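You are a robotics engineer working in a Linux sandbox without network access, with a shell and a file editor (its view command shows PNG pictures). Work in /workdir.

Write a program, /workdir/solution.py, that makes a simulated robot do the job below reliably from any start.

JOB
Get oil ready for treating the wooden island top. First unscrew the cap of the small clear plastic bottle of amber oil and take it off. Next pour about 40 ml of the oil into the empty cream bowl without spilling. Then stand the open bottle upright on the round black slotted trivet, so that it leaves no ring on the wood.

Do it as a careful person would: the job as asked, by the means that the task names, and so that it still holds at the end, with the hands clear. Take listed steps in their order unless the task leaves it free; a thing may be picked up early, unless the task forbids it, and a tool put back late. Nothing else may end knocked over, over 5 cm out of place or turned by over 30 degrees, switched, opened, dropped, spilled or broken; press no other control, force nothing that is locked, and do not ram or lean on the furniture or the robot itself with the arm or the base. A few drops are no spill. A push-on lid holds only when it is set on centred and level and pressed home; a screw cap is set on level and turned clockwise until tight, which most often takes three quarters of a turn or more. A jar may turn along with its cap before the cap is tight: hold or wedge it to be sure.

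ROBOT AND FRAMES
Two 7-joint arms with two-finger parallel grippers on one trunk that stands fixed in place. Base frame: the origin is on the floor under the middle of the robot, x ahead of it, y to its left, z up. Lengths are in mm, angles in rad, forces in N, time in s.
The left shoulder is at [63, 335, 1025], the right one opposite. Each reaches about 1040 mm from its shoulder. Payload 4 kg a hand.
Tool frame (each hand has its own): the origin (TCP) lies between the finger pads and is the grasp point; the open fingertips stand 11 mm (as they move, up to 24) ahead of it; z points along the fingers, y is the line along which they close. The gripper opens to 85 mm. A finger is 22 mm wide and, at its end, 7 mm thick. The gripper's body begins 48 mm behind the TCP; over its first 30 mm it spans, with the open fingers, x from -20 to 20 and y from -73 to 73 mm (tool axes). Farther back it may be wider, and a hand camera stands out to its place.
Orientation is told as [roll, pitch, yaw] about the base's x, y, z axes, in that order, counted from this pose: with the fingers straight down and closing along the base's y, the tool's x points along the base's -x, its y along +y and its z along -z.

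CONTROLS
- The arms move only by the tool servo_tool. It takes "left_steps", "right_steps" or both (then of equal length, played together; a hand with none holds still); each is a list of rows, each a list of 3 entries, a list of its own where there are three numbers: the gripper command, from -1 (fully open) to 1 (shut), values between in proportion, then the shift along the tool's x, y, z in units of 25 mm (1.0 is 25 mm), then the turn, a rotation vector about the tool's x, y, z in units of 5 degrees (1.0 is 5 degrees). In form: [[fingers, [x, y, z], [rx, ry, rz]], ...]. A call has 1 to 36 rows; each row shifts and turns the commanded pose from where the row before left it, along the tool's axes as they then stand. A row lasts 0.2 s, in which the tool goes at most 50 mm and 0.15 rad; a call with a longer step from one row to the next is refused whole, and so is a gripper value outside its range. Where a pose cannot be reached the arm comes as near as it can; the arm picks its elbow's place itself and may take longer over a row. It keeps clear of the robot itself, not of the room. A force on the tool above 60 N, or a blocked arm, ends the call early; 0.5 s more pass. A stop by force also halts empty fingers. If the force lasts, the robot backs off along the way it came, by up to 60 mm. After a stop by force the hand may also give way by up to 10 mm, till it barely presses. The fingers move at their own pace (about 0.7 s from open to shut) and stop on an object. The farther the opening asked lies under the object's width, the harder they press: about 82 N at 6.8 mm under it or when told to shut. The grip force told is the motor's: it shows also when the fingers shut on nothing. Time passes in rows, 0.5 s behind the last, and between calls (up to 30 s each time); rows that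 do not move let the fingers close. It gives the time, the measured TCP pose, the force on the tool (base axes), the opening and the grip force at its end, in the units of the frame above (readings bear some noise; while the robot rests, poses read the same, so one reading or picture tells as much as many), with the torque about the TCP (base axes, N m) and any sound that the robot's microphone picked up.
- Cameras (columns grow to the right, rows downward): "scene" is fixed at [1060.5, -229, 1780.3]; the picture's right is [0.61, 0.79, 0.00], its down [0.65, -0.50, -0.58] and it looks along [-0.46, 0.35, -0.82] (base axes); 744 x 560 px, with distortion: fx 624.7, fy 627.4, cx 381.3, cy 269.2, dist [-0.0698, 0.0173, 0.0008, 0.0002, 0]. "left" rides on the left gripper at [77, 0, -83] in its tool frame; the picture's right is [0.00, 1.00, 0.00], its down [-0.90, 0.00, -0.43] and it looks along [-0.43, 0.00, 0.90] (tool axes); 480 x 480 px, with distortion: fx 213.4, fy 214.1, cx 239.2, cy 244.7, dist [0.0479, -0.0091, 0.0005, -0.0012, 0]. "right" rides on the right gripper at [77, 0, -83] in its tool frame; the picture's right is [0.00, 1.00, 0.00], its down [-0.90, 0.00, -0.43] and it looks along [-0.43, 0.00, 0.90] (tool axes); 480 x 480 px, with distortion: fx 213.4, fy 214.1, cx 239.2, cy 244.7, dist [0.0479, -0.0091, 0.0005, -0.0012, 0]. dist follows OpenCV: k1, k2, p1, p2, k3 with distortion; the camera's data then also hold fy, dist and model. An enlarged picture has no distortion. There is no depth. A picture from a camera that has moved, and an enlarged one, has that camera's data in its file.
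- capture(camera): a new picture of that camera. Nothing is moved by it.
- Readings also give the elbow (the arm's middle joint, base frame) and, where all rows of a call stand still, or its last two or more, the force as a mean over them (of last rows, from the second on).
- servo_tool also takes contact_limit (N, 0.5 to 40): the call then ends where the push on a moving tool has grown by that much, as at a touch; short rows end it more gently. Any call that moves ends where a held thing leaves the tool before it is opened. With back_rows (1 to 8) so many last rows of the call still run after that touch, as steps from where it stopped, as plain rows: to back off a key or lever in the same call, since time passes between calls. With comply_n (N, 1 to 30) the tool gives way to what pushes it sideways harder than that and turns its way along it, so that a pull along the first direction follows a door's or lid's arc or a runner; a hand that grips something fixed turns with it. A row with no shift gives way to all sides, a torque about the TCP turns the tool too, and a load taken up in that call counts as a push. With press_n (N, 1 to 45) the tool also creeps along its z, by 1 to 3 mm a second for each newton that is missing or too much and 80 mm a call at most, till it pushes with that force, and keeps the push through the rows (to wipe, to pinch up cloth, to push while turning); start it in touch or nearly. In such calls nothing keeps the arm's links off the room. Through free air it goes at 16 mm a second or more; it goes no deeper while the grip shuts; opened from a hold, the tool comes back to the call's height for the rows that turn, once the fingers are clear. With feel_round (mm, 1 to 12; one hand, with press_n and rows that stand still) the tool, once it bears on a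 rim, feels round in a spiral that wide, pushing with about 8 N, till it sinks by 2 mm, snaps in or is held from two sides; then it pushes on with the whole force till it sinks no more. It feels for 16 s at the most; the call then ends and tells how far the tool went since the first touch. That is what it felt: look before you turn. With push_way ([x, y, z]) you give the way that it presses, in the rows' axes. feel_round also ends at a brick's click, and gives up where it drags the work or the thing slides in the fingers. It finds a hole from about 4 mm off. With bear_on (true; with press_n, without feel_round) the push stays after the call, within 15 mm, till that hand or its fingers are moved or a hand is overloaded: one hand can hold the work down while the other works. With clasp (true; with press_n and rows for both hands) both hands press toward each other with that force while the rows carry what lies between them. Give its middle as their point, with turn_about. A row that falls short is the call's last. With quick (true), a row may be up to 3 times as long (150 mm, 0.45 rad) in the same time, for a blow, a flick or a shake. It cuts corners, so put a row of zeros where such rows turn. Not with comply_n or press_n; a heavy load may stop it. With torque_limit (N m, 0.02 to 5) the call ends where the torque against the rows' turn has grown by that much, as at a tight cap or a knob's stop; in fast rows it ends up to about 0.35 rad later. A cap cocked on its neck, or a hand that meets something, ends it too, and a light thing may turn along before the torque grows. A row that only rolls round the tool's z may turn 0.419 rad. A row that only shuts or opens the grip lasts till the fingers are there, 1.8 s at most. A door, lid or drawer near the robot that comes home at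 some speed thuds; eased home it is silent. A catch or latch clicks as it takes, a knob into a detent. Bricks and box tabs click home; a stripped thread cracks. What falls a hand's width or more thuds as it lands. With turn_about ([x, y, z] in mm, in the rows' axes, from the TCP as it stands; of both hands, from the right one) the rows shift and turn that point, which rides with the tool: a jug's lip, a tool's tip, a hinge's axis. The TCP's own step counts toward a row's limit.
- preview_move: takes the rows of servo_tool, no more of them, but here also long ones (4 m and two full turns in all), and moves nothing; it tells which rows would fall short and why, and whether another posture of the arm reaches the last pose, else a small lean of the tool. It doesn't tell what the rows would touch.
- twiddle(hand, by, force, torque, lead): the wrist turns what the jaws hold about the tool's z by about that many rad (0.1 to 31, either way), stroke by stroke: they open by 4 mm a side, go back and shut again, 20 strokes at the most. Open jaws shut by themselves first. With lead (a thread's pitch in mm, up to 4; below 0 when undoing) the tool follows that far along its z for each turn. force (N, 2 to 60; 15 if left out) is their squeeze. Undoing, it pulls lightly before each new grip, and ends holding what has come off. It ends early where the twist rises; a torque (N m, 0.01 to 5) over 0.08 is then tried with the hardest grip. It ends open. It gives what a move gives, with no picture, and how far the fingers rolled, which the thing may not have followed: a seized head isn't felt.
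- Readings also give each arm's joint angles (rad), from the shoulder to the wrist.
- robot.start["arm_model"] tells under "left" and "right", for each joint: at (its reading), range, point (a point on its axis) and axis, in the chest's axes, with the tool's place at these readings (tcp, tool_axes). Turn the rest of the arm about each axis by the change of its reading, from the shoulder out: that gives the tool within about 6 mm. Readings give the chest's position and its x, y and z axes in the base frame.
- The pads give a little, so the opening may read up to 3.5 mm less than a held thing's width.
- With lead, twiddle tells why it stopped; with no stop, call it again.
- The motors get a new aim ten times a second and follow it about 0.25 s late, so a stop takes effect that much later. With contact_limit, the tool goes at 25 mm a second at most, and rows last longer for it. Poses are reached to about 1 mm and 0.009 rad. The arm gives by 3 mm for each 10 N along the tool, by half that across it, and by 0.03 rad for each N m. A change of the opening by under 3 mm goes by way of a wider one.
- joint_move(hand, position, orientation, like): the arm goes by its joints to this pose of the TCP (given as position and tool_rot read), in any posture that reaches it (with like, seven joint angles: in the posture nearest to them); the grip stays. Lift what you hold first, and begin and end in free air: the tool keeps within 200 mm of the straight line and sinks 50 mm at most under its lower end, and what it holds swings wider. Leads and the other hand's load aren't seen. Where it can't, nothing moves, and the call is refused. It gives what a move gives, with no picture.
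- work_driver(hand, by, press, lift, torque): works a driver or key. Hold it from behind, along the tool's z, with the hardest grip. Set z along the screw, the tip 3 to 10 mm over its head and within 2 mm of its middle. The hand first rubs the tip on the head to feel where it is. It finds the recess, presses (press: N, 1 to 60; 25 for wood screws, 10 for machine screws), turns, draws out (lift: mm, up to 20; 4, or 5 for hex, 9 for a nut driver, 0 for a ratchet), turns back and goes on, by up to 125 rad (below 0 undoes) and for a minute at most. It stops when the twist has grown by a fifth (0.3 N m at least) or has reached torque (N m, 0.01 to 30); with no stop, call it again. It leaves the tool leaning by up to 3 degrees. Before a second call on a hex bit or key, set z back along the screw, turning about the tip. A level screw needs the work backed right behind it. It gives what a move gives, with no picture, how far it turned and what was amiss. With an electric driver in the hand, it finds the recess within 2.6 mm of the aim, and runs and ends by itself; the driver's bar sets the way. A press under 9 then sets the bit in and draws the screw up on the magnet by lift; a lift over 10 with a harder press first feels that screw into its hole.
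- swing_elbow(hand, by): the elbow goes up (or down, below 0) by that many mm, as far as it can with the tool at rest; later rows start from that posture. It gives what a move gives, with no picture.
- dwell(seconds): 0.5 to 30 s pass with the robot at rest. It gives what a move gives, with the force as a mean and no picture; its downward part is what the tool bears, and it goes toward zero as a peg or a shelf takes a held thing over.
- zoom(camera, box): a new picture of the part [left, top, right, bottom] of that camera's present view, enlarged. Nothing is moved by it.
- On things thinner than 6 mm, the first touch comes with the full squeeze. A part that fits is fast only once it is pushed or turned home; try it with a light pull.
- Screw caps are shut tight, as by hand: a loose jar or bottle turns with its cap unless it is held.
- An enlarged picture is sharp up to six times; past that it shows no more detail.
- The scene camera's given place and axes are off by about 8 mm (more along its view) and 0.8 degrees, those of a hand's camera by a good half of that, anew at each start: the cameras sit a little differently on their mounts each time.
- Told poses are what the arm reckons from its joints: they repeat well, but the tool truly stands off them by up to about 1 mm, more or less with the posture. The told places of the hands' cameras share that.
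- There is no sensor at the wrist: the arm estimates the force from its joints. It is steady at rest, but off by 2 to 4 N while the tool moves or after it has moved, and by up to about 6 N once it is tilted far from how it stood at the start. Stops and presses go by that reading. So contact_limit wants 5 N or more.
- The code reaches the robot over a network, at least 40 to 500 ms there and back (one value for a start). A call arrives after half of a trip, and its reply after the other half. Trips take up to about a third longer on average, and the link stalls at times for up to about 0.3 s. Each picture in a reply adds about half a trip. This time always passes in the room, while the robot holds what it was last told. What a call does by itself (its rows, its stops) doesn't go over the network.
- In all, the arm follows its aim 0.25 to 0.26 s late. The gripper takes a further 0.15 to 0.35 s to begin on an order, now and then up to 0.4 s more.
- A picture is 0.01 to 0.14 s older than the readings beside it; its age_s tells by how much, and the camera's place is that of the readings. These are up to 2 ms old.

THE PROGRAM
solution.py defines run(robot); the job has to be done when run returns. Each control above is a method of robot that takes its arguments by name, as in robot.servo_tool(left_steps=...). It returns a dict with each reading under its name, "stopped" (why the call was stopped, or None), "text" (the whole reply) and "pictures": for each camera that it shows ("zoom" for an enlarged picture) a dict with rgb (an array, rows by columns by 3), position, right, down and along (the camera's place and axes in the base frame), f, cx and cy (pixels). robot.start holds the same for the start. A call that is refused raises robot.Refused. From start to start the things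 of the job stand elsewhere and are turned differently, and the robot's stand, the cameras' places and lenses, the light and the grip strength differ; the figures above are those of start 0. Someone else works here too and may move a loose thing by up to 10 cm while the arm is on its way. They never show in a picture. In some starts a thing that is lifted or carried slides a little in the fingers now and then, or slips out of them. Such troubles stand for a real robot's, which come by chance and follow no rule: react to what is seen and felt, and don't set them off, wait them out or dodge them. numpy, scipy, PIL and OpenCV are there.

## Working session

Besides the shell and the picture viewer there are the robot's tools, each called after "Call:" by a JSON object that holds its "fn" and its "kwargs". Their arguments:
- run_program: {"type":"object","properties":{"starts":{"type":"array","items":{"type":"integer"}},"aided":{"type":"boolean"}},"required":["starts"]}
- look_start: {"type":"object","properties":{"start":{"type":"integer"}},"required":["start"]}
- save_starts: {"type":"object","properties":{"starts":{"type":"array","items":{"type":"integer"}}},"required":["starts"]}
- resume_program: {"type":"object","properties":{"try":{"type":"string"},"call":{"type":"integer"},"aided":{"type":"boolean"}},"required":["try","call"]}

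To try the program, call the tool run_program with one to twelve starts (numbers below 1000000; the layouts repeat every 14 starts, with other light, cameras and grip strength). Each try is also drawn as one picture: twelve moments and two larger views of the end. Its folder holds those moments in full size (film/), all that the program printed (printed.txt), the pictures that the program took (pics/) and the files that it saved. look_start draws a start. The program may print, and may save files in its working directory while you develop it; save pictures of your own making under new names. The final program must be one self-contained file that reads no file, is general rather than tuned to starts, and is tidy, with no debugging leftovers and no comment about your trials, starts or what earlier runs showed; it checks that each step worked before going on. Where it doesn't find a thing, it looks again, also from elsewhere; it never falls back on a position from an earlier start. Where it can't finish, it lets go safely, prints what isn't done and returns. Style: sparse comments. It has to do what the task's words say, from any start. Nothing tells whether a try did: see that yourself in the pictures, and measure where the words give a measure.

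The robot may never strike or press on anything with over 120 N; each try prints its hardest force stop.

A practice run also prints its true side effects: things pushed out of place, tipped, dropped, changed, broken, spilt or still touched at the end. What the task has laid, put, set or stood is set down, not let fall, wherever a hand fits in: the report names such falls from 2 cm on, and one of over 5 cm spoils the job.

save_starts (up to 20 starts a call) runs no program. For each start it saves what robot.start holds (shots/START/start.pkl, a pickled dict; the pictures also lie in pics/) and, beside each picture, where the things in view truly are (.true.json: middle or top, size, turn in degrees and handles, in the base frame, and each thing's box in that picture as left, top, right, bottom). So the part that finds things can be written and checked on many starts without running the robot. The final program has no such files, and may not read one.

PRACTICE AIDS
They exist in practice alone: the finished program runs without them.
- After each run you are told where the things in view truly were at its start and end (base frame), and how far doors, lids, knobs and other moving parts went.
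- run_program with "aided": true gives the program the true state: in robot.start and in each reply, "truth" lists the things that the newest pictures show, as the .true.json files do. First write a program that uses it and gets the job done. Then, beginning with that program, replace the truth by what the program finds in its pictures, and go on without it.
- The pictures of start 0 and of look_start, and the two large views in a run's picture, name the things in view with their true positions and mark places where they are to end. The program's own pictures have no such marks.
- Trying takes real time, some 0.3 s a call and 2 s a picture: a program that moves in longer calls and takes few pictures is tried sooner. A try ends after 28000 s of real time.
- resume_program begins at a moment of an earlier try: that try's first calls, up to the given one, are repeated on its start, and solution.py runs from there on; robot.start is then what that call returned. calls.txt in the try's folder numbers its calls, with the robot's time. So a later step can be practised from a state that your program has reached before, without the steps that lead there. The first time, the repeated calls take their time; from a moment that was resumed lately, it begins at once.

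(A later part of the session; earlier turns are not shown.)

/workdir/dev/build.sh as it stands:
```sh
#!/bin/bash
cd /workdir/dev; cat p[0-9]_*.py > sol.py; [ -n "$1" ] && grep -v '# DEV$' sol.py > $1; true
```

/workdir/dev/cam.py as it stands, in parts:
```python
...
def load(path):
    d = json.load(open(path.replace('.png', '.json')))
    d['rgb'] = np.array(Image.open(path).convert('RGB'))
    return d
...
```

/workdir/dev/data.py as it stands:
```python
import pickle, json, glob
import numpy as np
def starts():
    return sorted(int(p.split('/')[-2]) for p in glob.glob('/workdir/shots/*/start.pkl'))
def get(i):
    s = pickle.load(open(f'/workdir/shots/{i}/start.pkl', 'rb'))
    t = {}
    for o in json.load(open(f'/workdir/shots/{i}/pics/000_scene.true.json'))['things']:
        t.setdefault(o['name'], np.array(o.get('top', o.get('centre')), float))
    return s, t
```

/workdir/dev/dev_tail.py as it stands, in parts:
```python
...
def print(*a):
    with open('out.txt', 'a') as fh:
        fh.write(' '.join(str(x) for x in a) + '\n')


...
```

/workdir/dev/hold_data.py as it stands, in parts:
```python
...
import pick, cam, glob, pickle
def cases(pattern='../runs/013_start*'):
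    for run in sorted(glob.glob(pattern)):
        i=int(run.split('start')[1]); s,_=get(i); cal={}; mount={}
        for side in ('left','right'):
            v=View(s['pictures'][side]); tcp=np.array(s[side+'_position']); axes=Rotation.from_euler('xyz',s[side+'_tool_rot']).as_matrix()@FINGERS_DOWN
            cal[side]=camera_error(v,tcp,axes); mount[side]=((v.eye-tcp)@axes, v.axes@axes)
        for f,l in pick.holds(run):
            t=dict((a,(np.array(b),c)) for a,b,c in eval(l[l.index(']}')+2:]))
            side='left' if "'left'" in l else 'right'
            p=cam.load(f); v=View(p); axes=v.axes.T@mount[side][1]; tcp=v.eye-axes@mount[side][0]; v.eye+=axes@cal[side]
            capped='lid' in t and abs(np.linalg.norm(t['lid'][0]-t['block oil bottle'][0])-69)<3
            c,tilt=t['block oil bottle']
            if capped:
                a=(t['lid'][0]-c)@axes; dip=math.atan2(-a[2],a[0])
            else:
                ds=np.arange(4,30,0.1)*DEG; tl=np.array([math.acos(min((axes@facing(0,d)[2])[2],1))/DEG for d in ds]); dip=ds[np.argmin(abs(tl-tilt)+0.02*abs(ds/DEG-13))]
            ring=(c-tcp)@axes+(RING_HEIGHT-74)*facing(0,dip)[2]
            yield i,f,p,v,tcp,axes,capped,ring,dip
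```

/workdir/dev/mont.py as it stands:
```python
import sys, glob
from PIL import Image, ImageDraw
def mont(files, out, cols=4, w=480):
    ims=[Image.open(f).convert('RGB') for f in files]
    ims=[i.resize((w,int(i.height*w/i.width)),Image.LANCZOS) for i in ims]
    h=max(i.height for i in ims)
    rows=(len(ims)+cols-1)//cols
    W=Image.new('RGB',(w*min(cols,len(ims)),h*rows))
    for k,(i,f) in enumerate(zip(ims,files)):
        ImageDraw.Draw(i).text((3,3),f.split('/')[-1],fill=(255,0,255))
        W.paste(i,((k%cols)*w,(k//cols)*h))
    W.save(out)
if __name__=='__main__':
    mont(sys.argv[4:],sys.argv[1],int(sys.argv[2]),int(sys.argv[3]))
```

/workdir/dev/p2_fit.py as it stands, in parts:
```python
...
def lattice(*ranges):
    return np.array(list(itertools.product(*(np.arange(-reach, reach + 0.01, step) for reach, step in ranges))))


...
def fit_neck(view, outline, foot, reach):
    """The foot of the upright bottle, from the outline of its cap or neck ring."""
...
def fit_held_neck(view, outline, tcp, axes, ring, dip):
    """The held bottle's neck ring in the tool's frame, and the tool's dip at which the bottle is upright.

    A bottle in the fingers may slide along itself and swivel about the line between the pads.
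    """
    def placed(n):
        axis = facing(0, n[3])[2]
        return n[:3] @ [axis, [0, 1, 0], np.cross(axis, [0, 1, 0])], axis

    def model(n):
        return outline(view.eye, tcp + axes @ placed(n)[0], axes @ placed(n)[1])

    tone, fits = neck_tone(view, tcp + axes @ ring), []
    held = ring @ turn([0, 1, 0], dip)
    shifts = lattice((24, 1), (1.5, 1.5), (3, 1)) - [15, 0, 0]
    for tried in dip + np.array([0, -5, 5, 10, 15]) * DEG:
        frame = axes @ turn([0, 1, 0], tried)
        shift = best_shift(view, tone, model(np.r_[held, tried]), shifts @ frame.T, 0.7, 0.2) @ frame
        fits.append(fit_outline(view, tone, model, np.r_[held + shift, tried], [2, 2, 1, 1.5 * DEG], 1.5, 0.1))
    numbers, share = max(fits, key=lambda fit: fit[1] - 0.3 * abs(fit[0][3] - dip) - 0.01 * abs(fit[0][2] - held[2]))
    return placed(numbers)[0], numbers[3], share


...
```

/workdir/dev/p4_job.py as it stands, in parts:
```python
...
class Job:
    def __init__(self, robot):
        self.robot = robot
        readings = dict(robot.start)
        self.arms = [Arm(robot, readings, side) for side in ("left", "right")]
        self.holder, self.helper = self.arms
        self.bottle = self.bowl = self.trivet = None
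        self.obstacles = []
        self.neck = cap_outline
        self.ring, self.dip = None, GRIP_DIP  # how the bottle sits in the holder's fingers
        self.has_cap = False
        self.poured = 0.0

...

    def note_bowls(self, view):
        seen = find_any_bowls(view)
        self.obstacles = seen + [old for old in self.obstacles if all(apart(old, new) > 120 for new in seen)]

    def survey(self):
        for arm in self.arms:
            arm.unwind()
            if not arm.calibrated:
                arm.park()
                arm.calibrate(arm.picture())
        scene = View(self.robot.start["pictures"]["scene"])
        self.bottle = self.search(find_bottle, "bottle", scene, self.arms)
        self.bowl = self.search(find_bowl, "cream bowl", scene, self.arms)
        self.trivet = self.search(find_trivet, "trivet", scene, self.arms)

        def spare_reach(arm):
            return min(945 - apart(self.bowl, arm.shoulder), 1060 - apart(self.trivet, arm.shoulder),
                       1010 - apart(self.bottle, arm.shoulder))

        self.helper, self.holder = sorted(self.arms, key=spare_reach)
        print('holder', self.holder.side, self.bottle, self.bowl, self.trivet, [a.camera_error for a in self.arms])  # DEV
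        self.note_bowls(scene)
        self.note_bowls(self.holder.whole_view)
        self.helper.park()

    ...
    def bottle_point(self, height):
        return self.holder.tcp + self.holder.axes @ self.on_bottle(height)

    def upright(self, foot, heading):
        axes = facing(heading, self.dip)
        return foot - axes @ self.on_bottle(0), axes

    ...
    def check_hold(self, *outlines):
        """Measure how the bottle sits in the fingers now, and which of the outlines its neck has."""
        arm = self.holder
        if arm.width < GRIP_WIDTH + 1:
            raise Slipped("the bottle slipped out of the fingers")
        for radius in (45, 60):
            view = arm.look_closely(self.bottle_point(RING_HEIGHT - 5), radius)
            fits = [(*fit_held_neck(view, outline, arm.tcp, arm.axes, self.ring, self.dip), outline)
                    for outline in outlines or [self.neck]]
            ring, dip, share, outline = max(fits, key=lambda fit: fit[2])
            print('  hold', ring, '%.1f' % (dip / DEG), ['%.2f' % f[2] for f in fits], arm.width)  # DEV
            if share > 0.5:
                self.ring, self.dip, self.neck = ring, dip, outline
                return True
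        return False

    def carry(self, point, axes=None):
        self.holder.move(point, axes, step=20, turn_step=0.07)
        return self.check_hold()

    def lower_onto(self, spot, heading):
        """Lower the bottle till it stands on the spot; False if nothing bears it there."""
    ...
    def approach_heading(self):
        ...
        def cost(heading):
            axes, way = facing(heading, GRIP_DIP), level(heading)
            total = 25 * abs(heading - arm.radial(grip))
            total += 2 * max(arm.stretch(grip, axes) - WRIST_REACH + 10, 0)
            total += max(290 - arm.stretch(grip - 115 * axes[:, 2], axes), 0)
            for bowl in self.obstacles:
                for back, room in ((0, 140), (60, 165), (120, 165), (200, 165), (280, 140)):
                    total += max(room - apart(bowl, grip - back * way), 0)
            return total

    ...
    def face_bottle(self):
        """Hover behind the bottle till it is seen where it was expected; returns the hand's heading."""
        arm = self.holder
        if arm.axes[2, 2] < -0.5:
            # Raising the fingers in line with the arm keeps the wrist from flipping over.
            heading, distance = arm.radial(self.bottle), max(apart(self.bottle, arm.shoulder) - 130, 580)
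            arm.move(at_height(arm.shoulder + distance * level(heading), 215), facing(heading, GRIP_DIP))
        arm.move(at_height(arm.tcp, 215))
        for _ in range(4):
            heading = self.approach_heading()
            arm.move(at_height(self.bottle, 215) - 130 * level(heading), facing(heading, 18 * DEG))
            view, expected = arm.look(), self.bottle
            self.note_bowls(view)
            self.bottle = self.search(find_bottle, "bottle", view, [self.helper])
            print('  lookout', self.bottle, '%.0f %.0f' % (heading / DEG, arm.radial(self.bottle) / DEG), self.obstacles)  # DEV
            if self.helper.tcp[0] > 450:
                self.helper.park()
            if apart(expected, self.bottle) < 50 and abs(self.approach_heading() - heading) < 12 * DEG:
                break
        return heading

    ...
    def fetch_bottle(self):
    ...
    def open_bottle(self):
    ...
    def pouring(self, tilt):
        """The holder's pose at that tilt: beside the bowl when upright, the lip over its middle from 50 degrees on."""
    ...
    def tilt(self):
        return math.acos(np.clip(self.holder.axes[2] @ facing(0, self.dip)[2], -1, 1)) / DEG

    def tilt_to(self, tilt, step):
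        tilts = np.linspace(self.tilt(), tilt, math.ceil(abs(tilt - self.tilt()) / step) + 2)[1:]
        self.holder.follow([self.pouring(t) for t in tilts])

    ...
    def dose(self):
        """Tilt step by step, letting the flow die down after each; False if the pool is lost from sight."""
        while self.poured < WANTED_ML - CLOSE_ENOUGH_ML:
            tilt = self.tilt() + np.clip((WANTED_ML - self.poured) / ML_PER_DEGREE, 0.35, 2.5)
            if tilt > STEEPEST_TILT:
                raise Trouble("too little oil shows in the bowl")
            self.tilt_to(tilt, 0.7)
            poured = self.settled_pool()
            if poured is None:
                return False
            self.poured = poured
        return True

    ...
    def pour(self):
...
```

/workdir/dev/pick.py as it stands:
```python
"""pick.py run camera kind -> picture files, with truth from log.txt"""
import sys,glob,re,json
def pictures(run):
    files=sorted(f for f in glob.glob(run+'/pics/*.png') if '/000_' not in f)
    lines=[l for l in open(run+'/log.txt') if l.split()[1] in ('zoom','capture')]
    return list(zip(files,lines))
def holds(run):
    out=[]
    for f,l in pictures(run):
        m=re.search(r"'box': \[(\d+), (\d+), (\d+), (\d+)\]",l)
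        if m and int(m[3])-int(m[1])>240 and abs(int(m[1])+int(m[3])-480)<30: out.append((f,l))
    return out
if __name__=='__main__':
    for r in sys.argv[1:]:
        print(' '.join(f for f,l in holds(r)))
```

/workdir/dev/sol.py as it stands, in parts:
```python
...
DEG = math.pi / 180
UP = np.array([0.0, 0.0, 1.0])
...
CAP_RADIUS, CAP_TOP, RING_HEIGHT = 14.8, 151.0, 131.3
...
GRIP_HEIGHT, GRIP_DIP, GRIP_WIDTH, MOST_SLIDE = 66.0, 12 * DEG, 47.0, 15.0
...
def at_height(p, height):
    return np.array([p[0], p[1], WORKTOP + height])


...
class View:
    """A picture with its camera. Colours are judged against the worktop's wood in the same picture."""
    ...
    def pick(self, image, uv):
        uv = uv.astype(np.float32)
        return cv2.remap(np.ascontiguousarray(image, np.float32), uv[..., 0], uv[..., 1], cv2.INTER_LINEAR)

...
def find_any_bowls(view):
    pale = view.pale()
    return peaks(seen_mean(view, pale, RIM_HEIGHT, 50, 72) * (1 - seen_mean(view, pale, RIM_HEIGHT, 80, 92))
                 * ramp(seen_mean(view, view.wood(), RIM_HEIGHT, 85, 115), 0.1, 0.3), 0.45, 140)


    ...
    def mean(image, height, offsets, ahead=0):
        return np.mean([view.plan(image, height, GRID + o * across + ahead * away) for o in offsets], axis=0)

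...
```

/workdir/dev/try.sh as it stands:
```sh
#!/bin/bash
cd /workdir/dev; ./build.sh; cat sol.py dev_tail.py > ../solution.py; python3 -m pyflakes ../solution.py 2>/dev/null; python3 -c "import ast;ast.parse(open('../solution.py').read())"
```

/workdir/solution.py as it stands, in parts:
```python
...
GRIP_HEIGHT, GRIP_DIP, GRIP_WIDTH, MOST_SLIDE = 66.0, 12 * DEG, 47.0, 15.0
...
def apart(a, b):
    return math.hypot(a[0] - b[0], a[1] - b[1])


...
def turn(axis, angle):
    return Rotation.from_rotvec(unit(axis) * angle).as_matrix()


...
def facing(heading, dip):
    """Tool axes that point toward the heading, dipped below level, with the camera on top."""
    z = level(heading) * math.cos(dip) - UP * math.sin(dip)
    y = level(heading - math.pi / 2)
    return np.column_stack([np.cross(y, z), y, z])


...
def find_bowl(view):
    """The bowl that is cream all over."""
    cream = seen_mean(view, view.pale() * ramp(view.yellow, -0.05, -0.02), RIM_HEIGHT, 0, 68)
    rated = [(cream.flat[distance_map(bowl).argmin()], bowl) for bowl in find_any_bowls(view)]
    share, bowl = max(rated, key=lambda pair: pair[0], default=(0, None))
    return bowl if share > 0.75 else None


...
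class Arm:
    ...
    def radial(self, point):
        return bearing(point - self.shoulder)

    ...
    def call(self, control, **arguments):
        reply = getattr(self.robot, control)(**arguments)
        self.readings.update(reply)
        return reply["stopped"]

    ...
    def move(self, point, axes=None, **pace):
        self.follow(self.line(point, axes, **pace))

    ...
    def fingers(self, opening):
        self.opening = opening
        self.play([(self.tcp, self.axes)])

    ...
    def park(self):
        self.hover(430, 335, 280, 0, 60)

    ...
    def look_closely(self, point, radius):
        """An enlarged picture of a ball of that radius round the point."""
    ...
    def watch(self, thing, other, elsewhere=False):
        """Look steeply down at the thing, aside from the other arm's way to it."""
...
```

Call:
{"fn": "run_program", "kwargs": {"starts": [11,5,13], "aided": true}}

```text
start 11: the program ran to its end; ended at 254 s after 112 calls; force stops 0; side effects: none; picture: runs/014_start11/film.png
truly, at the start (base frame, mm): block oil bottle middle [634.0, -63.0, 989.0], turned 89.0 degrees; prep bowl middle [916.0, 249.0, 949.0], turned 163.0 degrees; trivet top [789.0, -28.0, 933.0], turned 83.0 degrees; lid middle [634.0, -63.0, 1058.0], turned 89.0 degrees
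truly, at the end (base frame, mm): block oil bottle middle [789.0, -30.0, 1007.0], turned 168.0 degrees; prep bowl middle [916.0, 249.0, 949.0], turned 163.0 degrees; trivet top [789.0, -28.0, 933.0], turned 83.0 degrees; trivet middle [789.0, -28.0, 924.0], turned 83.0 degrees; lid middle [708.0, -200.0, 923.0], turned -37.0 degrees; wooden spoon middle [745.0, -430.0, 923.0], turned 92.0 degrees
truly, parts that move: gadget drawer slides from 0 (shut) to 470 (open) mm: 0 at the start, 0 to 0 on the way, 0 at the end; kitchen scale tare button slides from 0 (shut) to 2 (open) mm: -0 at the start, -0 to -0 on the way, -0 at the end

start 5: the program ran to its end; ended at 198 s after 97 calls; force stops 0; side effects: none; picture: runs/014_start5/film.png
truly, at the start (base frame, mm): block oil bottle middle [758.0, -54.0, 989.0], turned 84.0 degrees; prep bowl middle [685.0, 187.0, 949.0], turned 126.0 degrees; trivet top [940.0, -305.0, 933.0], turned -179.0 degrees
truly, at the end (base frame, mm): block oil bottle middle [937.0, -308.0, 1007.0], turned 70.0 degrees; prep bowl middle [685.0, 187.0, 949.0], turned 126.0 degrees; trivet top [940.0, -305.0, 933.0], turned -179.0 degrees; wooden spoon middle [739.0, -430.0, 923.0], turned 92.0 degrees; trivet middle [940.0, -305.0, 924.0], turned -179.0 degrees; kitchen scale middle [959.0, -500.0, 924.0], turned 90.0 degrees; egg middle [1073.0, -9.0, 943.0], turned -132.0 degrees; egg bowl middle [1069.0, 10.0, 949.0], turned 0.0 degrees; kitchen scale tare button middle [1045.0, -445.0, 934.0], slid to -0.0 (shut 0.0, open 2.0); egg middle [1073.0, 34.0, 944.0], turned -160.0 degrees; turner middle [769.0, -652.0, 1063.0], turned 90.0 degrees; wooden spatula middle [793.0, -678.0, 1051.0], turned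 78.0 degrees; slotted spoon middle [748.0, -669.0, 1061.0], turned 97.0 degrees; utensil crock middle [769.0, -710.0, 988.0], turned 0.0 degrees
truly, parts that move: gadget drawer slides from 0 (shut) to 470 (open) mm: 0 at the start, 0 to 0 on the way, 0 at the end; kitchen scale tare button slides from 0 (shut) to 2 (open) mm: -0 at the start, -0 to -0 on the way, -0 at the end

start 13: the program ran to its end; ended at 232 s after 116 calls; force stops 0; side effects: none; picture: runs/014_start13/film.png
truly, at the start (base frame, mm): block oil bottle middle [834.0, 206.0, 989.0], turned -63.0 degrees; prep bowl middle [670.0, 338.0, 949.0], turned -39.0 degrees; trivet top [780.0, -33.0, 933.0], turned 78.0 degrees
truly, at the end (base frame, mm): block oil bottle middle [770.0, -23.0, 1007.0], turned -102.0 degrees; prep bowl middle [670.0, 338.0, 949.0], turned -39.0 degrees; trivet top [780.0, -33.0, 933.0], turned 77.0 degrees; lid middle [638.0, -48.0, 923.0], turned 74.0 degrees; trivet middle [780.0, -33.0, 924.0], turned 77.0 degrees; wooden spoon middle [680.0, -311.0, 923.0], turned 92.0 degrees; egg middle [1014.0, 110.0, 943.0], turned -132.0 degrees; egg bowl middle [1010.0, 129.0, 949.0], turned 0.0 degrees; egg middle [1014.0, 153.0, 944.0], turned -160.0 degrees; gadget drawer middle [806.0, 146.0, 769.0], slid to 0.0 (shut 0.0, open 470.0); kitchen scale middle [900.0, -381.0, 924.0], turned 90.0 degrees
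truly, parts that move: gadget drawer slides from 0 (shut) to 470 (open) mm: 0 at the start, 0 to 0 on the way, 0 at the end; kitchen scale tare button slides from 0 (shut) to 2 (open) mm: -0 at the start, -0 to -0 on the way, -0 at the end
```

```bash
cd /workdir/runs; for i in 11 13 5; do echo "== $i"; grep -v "fit_bowl\|  pool\|truth" 014_start$i/out.txt | cut -c1-120 | sed 's/array//g'; done | awk '/ tilt /{printf "%s:%.1f%s ",$2,$3,substr($4,1,1);t=1;next} {if(t)print "";t=0;print}'
```

```text
== 11
holder left [624. -48. 915.] [920. 260. 915.] [792. -20. 915.] [([-0.1,  2.9,  4.4]), ([1.3, 1.2, 0.9])]
  lookout [636. -60. 915.] -19 -35 [([924., 256., 915.]), ([480.,  32., 915.]), ([ 896., -628.,  915.]), 
  lookout [636. -56. 915.] -95 -34 [([ 872., -408.,  915.]), ([924., 256., 915.]), ([480.,  32., 915.]), 
  cap [635.7 -60.4 916.3] 0.88
  cap [635.  -60.4 914.8] 0.85
  cap [634.4 -60.2 914.6] 0.86
  cap [634.1 -60.9 914.6] 0.72
  cap [634.1 -61.  914.5] 0.76
  hold [ 63.2   0.4 -14.1] 12.1 ['0.73'] 52.8
  hold [ 60.4   1.  -11. ] 7.7 ['0.60'] 52.5
  hold [ 62.7   0.4 -14.1] 13.2 ['0.88'] 52.5
  twiddle it has come off its thread and is still held 29.1 3
  hold [ 62.8  -0.1 -14.3] 13.0 ['0.32', '0.91'] 51.6
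  hold [ 57.2  -1.4 -16.3] 13.3 ['0.76'] 51.6
  cap spot [ 708. -200.  915.] True [ 708.2 -199.9  938.9]
  found cream bowl [920. 260. 915.]
  hold [ 57.4  -0.5 -16.8] 11.1 ['0.83'] 51.6
  hold [ 57.7   0.1 -17.6] 12.3 ['0.86'] 51.6
78.46:0.0F 80.75:0.0F 83.56:6.7T 83.56:8.9T 83.56:9.7T 83.56:10.4T 83.56:20.1F 83.56:20.2F 85.21:18.8T 85.21:21.1T 85.21:31.9F 85.21:31.9F 86.40:45.8T 86.40:48.9T 86.40:50.6T 86.40:52.3T 86.40:44.6F 86.40:44.4F 
  POURED 44.429472251080796 (np.float64(44.21989355493331), np.False_)
  hold [ 54.2   0.3 -19.3] 12.6 ['0.69'] 51.6
  found trivet [784. -28. 915.]
   fit_trivet [785.3 -28.  912.9] 1.00
  hold [ 54.2   0.2 -19.9] 13.2 ['0.83'] 51.6
   fit_trivet [785.3 -28.1 912.6] 0.71
  down True [-0.5  0.2  0.6]
   fit_trivet [785.6 -27.9 912. ] 0.73
  standing [ 3.3 -0.4 -0.1] 0.90
Done: the cap is off, 44 ml are in the bowl and the bottle stands on the trivet.
== 13
holder left [824. 212. 915.] [652. 352. 915.] [760. -20. 915.] [([-1.8, -1. ,  3.4]), ([ 2.4,  0. , 12.4])]
  lookout [832. 204. 915.] 21 -10 [([1016.,  128.,  915.]), ([660., 332., 915.]), ([440., 600., 915.]), a
  cap [835.  205.2 913.6] 0.88
  cap [833.3 204.2 913.5] 0.82
  cap [833.8 205.  913.6] 0.82
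  cap [834.2 204.8 913.3] 0.81
  cap [835.2 203.2 913.4] 0.80
  hold [33.2  1.7 -6.1] 12.5 ['0.69'] 53.2
  lookout [828. 204. 915.] 15 -10 [([1016.,  132.,  915.]), ([672., 340., 915.]), ([440., 600., 915.]), a
  cap [834.4 202.6 914.8] 0.87
  cap [833.3 202.7 913.9] 0.84
  cap [834.  202.4 913.9] 0.81
  cap [834.2 202.3 913.6] 0.79
  cap [836.3 199.3 913.6] 0.82
  hold [ 62.2   2.7 -11.1] 11.7 ['0.77'] 52.4
  hold [ 62.7   2.7 -11.4] 12.5 ['0.78'] 52.4
  hold [ 62.5   2.1 -10.3] 12.4 ['0.87'] 52.4
  twiddle it has come off its thread and is still held 29.6 3
  hold [62.2  2.5 -7.7] 12.5 ['0.27', '0.82'] 51.6
  hold [62.2  3.  -8.8] 12.0 ['0.77'] 51.6
  cap spot [640. -48. 915.] True [639.8 -47.9 938.9]
  found cream bowl [668. 336. 915.]
  hold [ 62.4   2.6 -10.1] 11.7 ['0.81'] 51.6
  hold [63.1  2.3 -9.6] 12.2 ['0.90'] 51.6
78.23:0.0F 80.45:0.0F 83.30:10.8T 83.30:15.2T 83.30:34.7T 83.30:28.3F 83.30:28.2F 84.14:39.0T 84.14:33.4F 84.14:33.4F 85.11:46.6T 85.11:38.7F 85.11:38.5F 
  POURED 38.54111837159353 (np.float64(39.15532905788764), np.False_)
  hold [ 44.3   4.1 -10.5] 17.0 ['0.48'] 51.6
  hold [ 44.3   3.6 -10.6] 17.1 ['0.50'] 51.6
  found trivet [776. -28. 915.]
   fit_trivet [777.9 -28.9 913.8] 0.97
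  hold [ 45.8   2.2 -18.5] 22.5 ['0.72'] 51.6
   fit_trivet [777.9 -28.7 913.3] 0.69
  down True [-0.2 -0.4 -2.9]
   fit_trivet [777.9 -28.7 913.5] 0.77
  standing [-9.1  5.1 -0.7] 0.92
Done: the cap is off, 39 ml are in the bowl and the bottle stands on the trivet.
== 5
holder right [752. -36. 915.] [688. 200. 915.] [ 936. -292.  915.] [([ 3.1,  2.4, -8.6]), ([-1.2,  1.3,  1.8])
  lookout [756. -52. 915.] 23 22 [([688., 192., 915.]), ([1068.,   16.,  915.]), ([1144., -284.,  915.]),
  cap [757.5 -53.4 918.1] 0.84
  cap [756.6 -54.6 917.8] 0.83
  cap [757.3 -54.6 917.1] 0.84
  cap [757.4 -54.  916.7] 0.78
  cap [757.3 -53.8 916.6] 0.79
  hold [ 65.5  -0.5 -13.1] 12.3 ['0.75'] 53.6
  hold [ 65.6  -0.4 -12.8] 12.3 ['0.75'] 53.6
  hold [ 65.5   0.1 -12.7] 12.3 ['0.88'] 53.6
  twiddle it has come off its thread and is still held 29.6 3
  hold [ 65.2  -0.4 -11.4] 12.6 ['0.28', '0.86'] 53.6
  hold [ 65.4  -0.5 -12.6] 12.3 ['0.89'] 53.6
  cap spot [692. 380. 915.] True [691.7 380.2 939.7]
  found cream bowl [680. 188. 915.]
  hold [ 65.8  -0.1 -12.2] 12.3 ['0.88'] 53.6
  hold [ 64.9   0.6 -12.6] 12.4 ['0.94'] 53.2
78.62:0.0F 81.27:0.0F 83.67:10.4T 83.67:14.7T 83.67:24.7F 83.67:24.6F 85.04:22.4T 85.04:35.3F 85.04:35.3F 85.45:47.0T 85.45:38.7F 85.45:38.8F 
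  POURED 38.80794769027257 (np.float64(39.05776049807665), np.False_)
  hold [ 63.7  -0.6 -16.8] 13.4 ['0.80'] 52.8
  found trivet [ 936. -304.  915.]
   fit_trivet [ 937.9 -307.   915.4] 0.97
  hold [ 63.6  -0.7 -16.9] 13.9 ['0.78'] 52.8
   fit_trivet [ 937.7 -307.   914.6] 0.76
  down True [ 0.6 -0.5  1.7]
   fit_trivet [ 937.9 -307.1  914.4] 0.69
  standing [-1.  -0.3  2.1] 0.85
Done: the cap is off, 39 ml are in the bowl and the bottle stands on the trivet.
```

View /workdir/runs/014_start13/film.png

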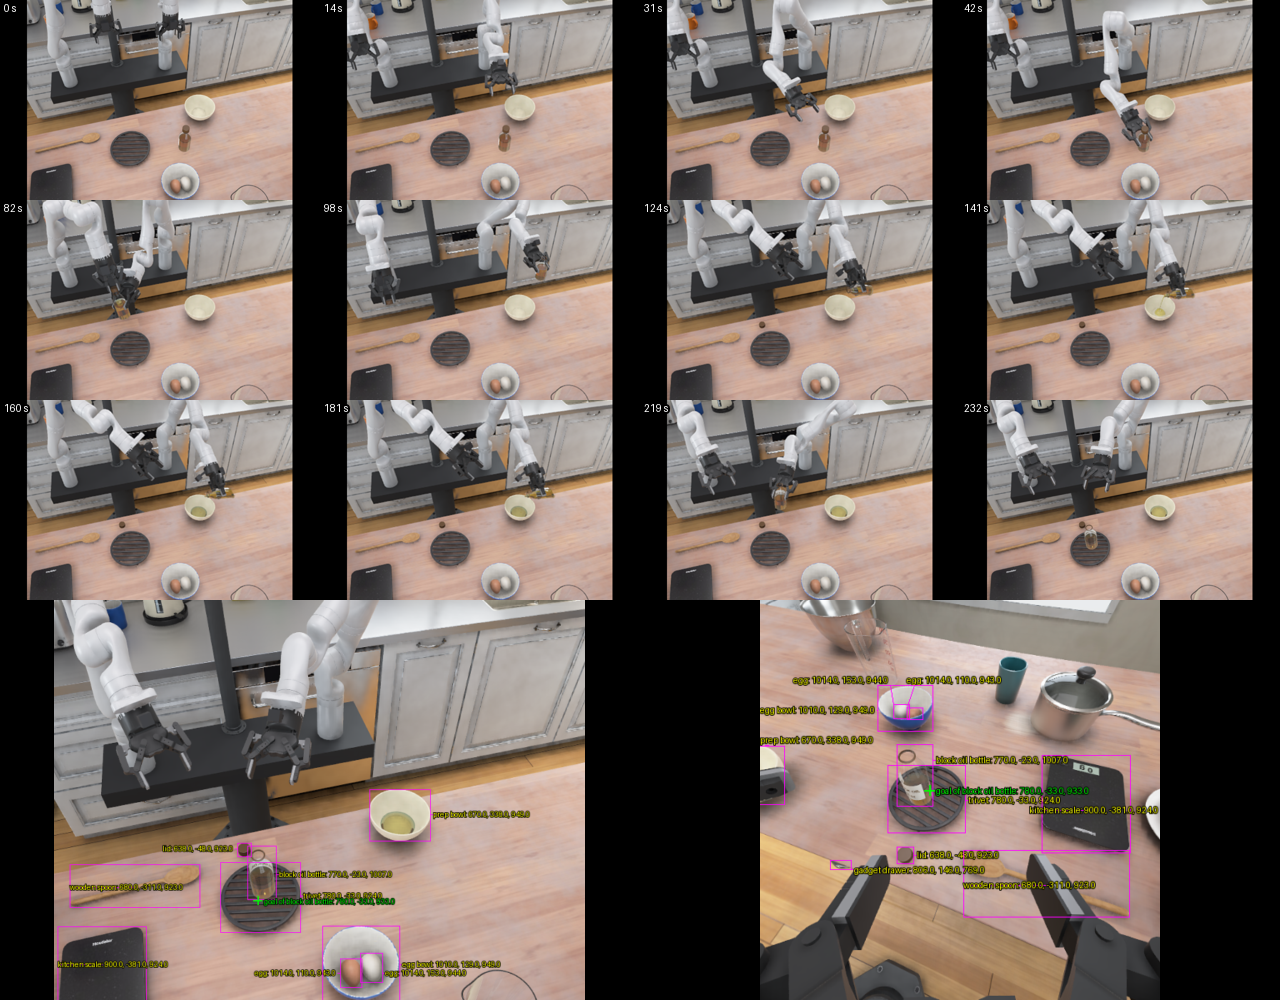

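```bash
cd /workdir/dev && sed -i "s/def cases(pattern='..\/runs\/013_start\*')/def cases(pattern='..\/runs\/01[3-9]_start*')/" hold_data.py && python3 - <<'E'
from hold_data import *
np.set_printoptions(precision=1,suppress=True,linewidth=200)
ims=[]
for i,f,p,v,tcp,axes,capped,ring,dip in cases('../runs/014_start13'):
    L=ring[0]/math.cos(dip); print(f[-12:],capped,ring,'%.1f'%(dip/DEG),'zc %.1f'%(ring[2]+L*math.sin(dip))); ims.append(f)
import mont
fs=[f for f,l in pick.pictures('../runs/014_start11') if 'left' in f][:2]
mont.mont(ims[-3:]+fs+['../shots/11/pics/000_left.png'],'/tmp/a.png',6,320)
s,_=get(11)
for p in (s['pictures']['scene'],s['pictures']['left'],*[cam.load(f) for f in fs]): print(find_any_bowls(View(p)))
E
```

```text
017_zoom.png True [ 64.3  -2.9 -12.9] 12.0 zc 0.7
022_zoom.png True [34.7 -1.1 -6.4] 11.6 zc 0.7
036_zoom.png True [ 64.3  -3.5 -13.3] 12.0 zc 0.3
041_zoom.png True [ 64.5  -1.  -11.7] 11.0 zc 0.9
043_zoom.png True [ 64.1  -1.2 -12.3] 11.3 zc 0.5
046_zoom.png True [ 64.3  -0.  -12.2] 11.3 zc 0.7
052_zoom.png False [ 64.4  -0.2 -12.4] 12.5 zc 1.9
058_zoom.png False [ 63.6  -0.3 -10.8] 10.8 zc 1.4
073_zoom.png False [ 63.4  -0.5 -12.7] 13.4 zc 2.4
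076_zoom.png False [ 63.7  -1.5 -10. ] 10.0 zc 1.2
124_zoom.png False [ 48.6  -1.3 -21.9] 19.2 zc -4.9
125_zoom.png False [ 48.5  -0.5 -22.6] 19.2 zc -5.7
131_zoom.png False [ 48.8  -0.5 -22.3] 19.3 zc -5.2
[array([920., 260., 915.]), array([1076.,   20.,  915.])]
[array([912., 244., 915.]), array([440., 476., 915.]), array([ 440., -192.,  915.])]
[array([924., 260., 915.]), array([476.,  40., 915.]), array([ 892., -624.,  915.])]
[array([ 876., -408.,  915.])]
```

View /tmp/a.png

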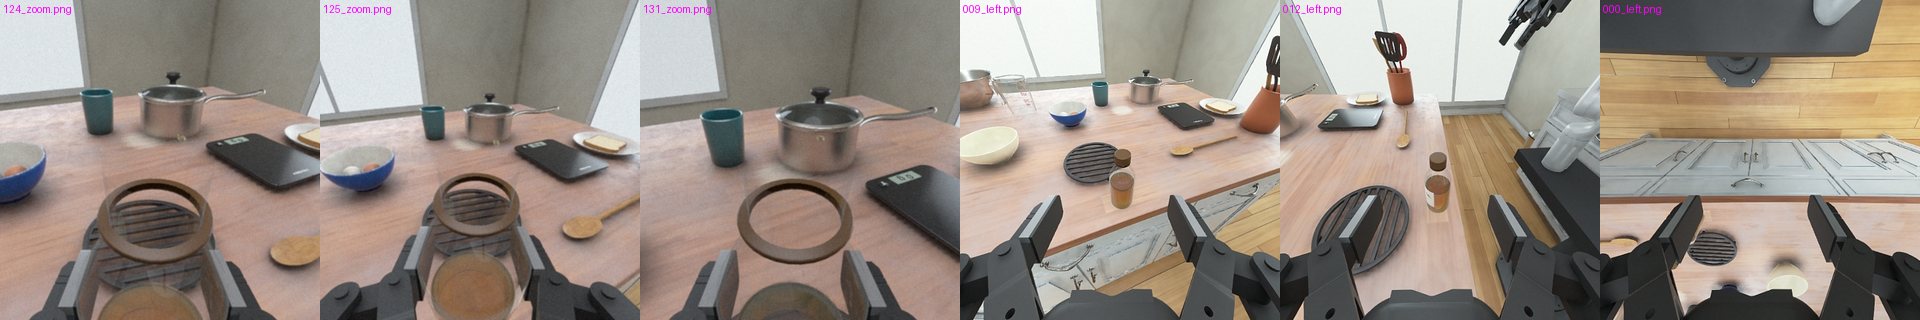

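```bash
cd /workdir/dev && python3 - <<'E'
s=open('p2_fit.py').read()
s=s.replace("shifts = lattice((24, 1), (1.5, 1.5), (3, 1)) - [15, 0, 0]","shifts = lattice((24, 1), (1.5, 1.5), (9, 1)) - [15, 0, 2]")
s=s.replace("[2, 2, 1, 1.5 * DEG], 1.5, 0.1))","[2, 2, 2, 1.5 * DEG], 1.5, 0.1))")
s=s.replace("- 0.01 * abs(fit[0][2] - held[2])","- 0.008 * abs(fit[0][2] - held[2])")
open('p2_fit.py','w').write(s)
E
./build.sh; cat > t_hold.py <<'E'
from hold_data import *
import time
np.set_printoptions(precision=1,suppress=True,linewidth=200)
E=[];last=None
for i,f,p,v,tcp,axes,capped,ring,dip in cases():
    if last!=f.split('/')[2]:
        foot,sh=fit_neck(v,cap_outline,at_height(tcp,0),15); r0,d0=(foot+RING_HEIGHT*UP-tcp)@axes,GRIP_DIP; last=f.split('/')[2]; bias=r0-ring
    t0=time.time()
    r,d,s=fit_held_neck(v,cap_outline if capped else ring_outline,tcp,axes,r0,d0)
    dt=time.time()-t0
    so=fit_held_neck(v,ring_outline if capped else cap_outline,tcp,axes,r0,d0)[2]
    e=[capped,*(r-ring-bias),(d-dip)/DEG,s*100,so*100]; E.append(e)
    if abs(np.array(e[1:5])).max()>3 or s-so<0.15 or s<0.6: print(last,f[-12:],np.array(e))
E=np.array(E)
for k in (0,1): print(k,(E[:,0]==k).sum(),E[E[:,0]==k].mean(0),E[E[:,0]==k].std(0),E[E[:,0]==k].min(0),E[E[:,0]==k].max(0),dt)
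E
python3 t_hold.py
```

```text
014_start11 128_zoom.png [ 0.  -0.8 -0.8 -1.9  5.5 84.9 29.1]
014_start13 022_zoom.png [ 1.   0.5 -0.2 -0.7 -4.8 73.9 43.7]
0 34 [ 0.   0.2  0.   0.5  0.3 84.9 30. ] [0.  0.7 0.6 1.  1.3 5.5 5.2] [ 0.  -1.2 -1.1 -1.9 -2.  69.8 20.9] [ 0.   1.8  1.6  2.9  5.5 96.  44.8] 0.281801700592041
1 46 [ 1.  -0.1  0.3  0.1  0.  80.  41.3] [0.  0.4 0.6 0.5 1.  7.5 5. ] [ 1.  -1.3 -0.6 -0.7 -4.8 61.2 31.7] [ 1.   0.6  2.1  1.4  1.3 90.3 51.6] 0.281801700592041
```

```bash
cd /workdir/dev && python3 - <<'E'
s=open('p4_job.py').read()
a=s.index('    def note_bowls'); b=s.index('    def survey')
s=s[:a]+'''    def note_bowl(self, view):
        bowl = find_bowl(view)
        if bowl is not None and apart(bowl, self.bowl) < 150:
            self.bowl = bowl

'''+s[b:]
s=s.replace('''        self.note_bowls(scene)
        self.note_bowls(self.holder.whole_view)
''','''        self.other_bowls = [bowl for bowl in find_any_bowls(scene) if apart(bowl, self.bowl) > 100]
        self.note_bowl(self.holder.whole_view)
''')
s=s.replace("self.obstacles = []","self.other_bowls = []").replace("for bowl in self.obstacles:","for bowl in (self.bowl, *self.other_bowls):")
s=s.replace("self.note_bowls(view)","self.note_bowl(view)").replace(", self.obstacles)  # DEV",", self.bowl)  # DEV")
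s=s.replace("            if share > 0.5:\n                self.ring","            if share > 0.55:\n                self.ring")
s=s.replace("ML_PER_DEGREE, 0.35, 2.5)","ML_PER_DEGREE, 0.35, 2.2)")
open('p4_job.py','w').write(s)
E
cat > dev_extra.py <<'E'


_normal = _run


def _steps(job):
    h = job.holder
    job.carry(*job.pouring(0))
    job.tilt_to(60, 3)
    out = []
    for k in range(8):
        t = job.tilt(); job.tilt_to(t + 0.6, 0.7); h.call('dwell', seconds=1); out.append(job.tilt() - t)
    print('ABS', np.round(out, 2).tolist()); out = []
    for k in range(8):
        t = job.tilt(); axis = h.axes @ facing(0, job.dip)[2]; r = turn(np.cross(UP, axis), 0.6 * DEG); lip = job.bottle_point(148)
        h.move(lip + r @ (h.tcp - lip), r @ h.axes); h.call('dwell', seconds=1); out.append(job.tilt() - t)
    print('REL', np.round(out, 2).tolist()); out = []
    for k in range(6):
        t = job.tilt(); axis = h.axes @ facing(0, job.dip)[2]; r = turn(np.cross(UP, axis), 0.25 * DEG); lip = job.bottle_point(148)
        h.move(lip + r @ (h.tcp - lip), r @ h.axes); a = job.tilt() - t; h.call('dwell', seconds=1); out.append((a, job.tilt() - t))
    print('SMALL', np.round(out, 2).tolist())
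    job.tilt_to(0, 3)


def _weigh(job):
    h = job.holder
    job.helper.park()
    spot = np.array([935.0, -465, 933]); heading = h.radial(spot)
    job.carry(*job.upright(at_height(spot, 95), heading))
    job.lower_onto(spot, heading)
    h.fingers(85)
    h.call('dwell', seconds=3)
    h.look_closely(np.array([1040.0, -500, 933]), 55)
    print('WEIGHED', job.poured, job.robot.n)
    h.fingers(GRIP_WIDTH)
    job.carry(h.tcp + 80 * UP)
    job.carry(*job.pouring(0))


def _run(robot):
    global WANTED_ML
    b = [o for o in robot.start['truth'] if o['name'] == 'block oil bottle'][0]['centre']
    if abs(b[0] - 758) + abs(b[1] + 54) < 5:
        job = Job(robot)
        job.survey(); job.fetch_bottle(); job.open_bottle()
        _weigh(job)
        for WANTED_ML in (25, 42):
            if job.poured:
                job.locate = lambda *a: job.bowl
                job.helper.watch(job.bowl, job.holder)
            job.pour()
            _weigh(job)
    elif abs(b[0] - 705) + abs(b[1] - 40) < 5:
        job = Job(robot)
        job.survey(); job.fetch_bottle(); job.open_bottle()
        _steps(job)
    else:
        _normal(robot)
E
./try.sh; cat dev_extra.py >> ../solution.py
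```

```text
(no output)
```

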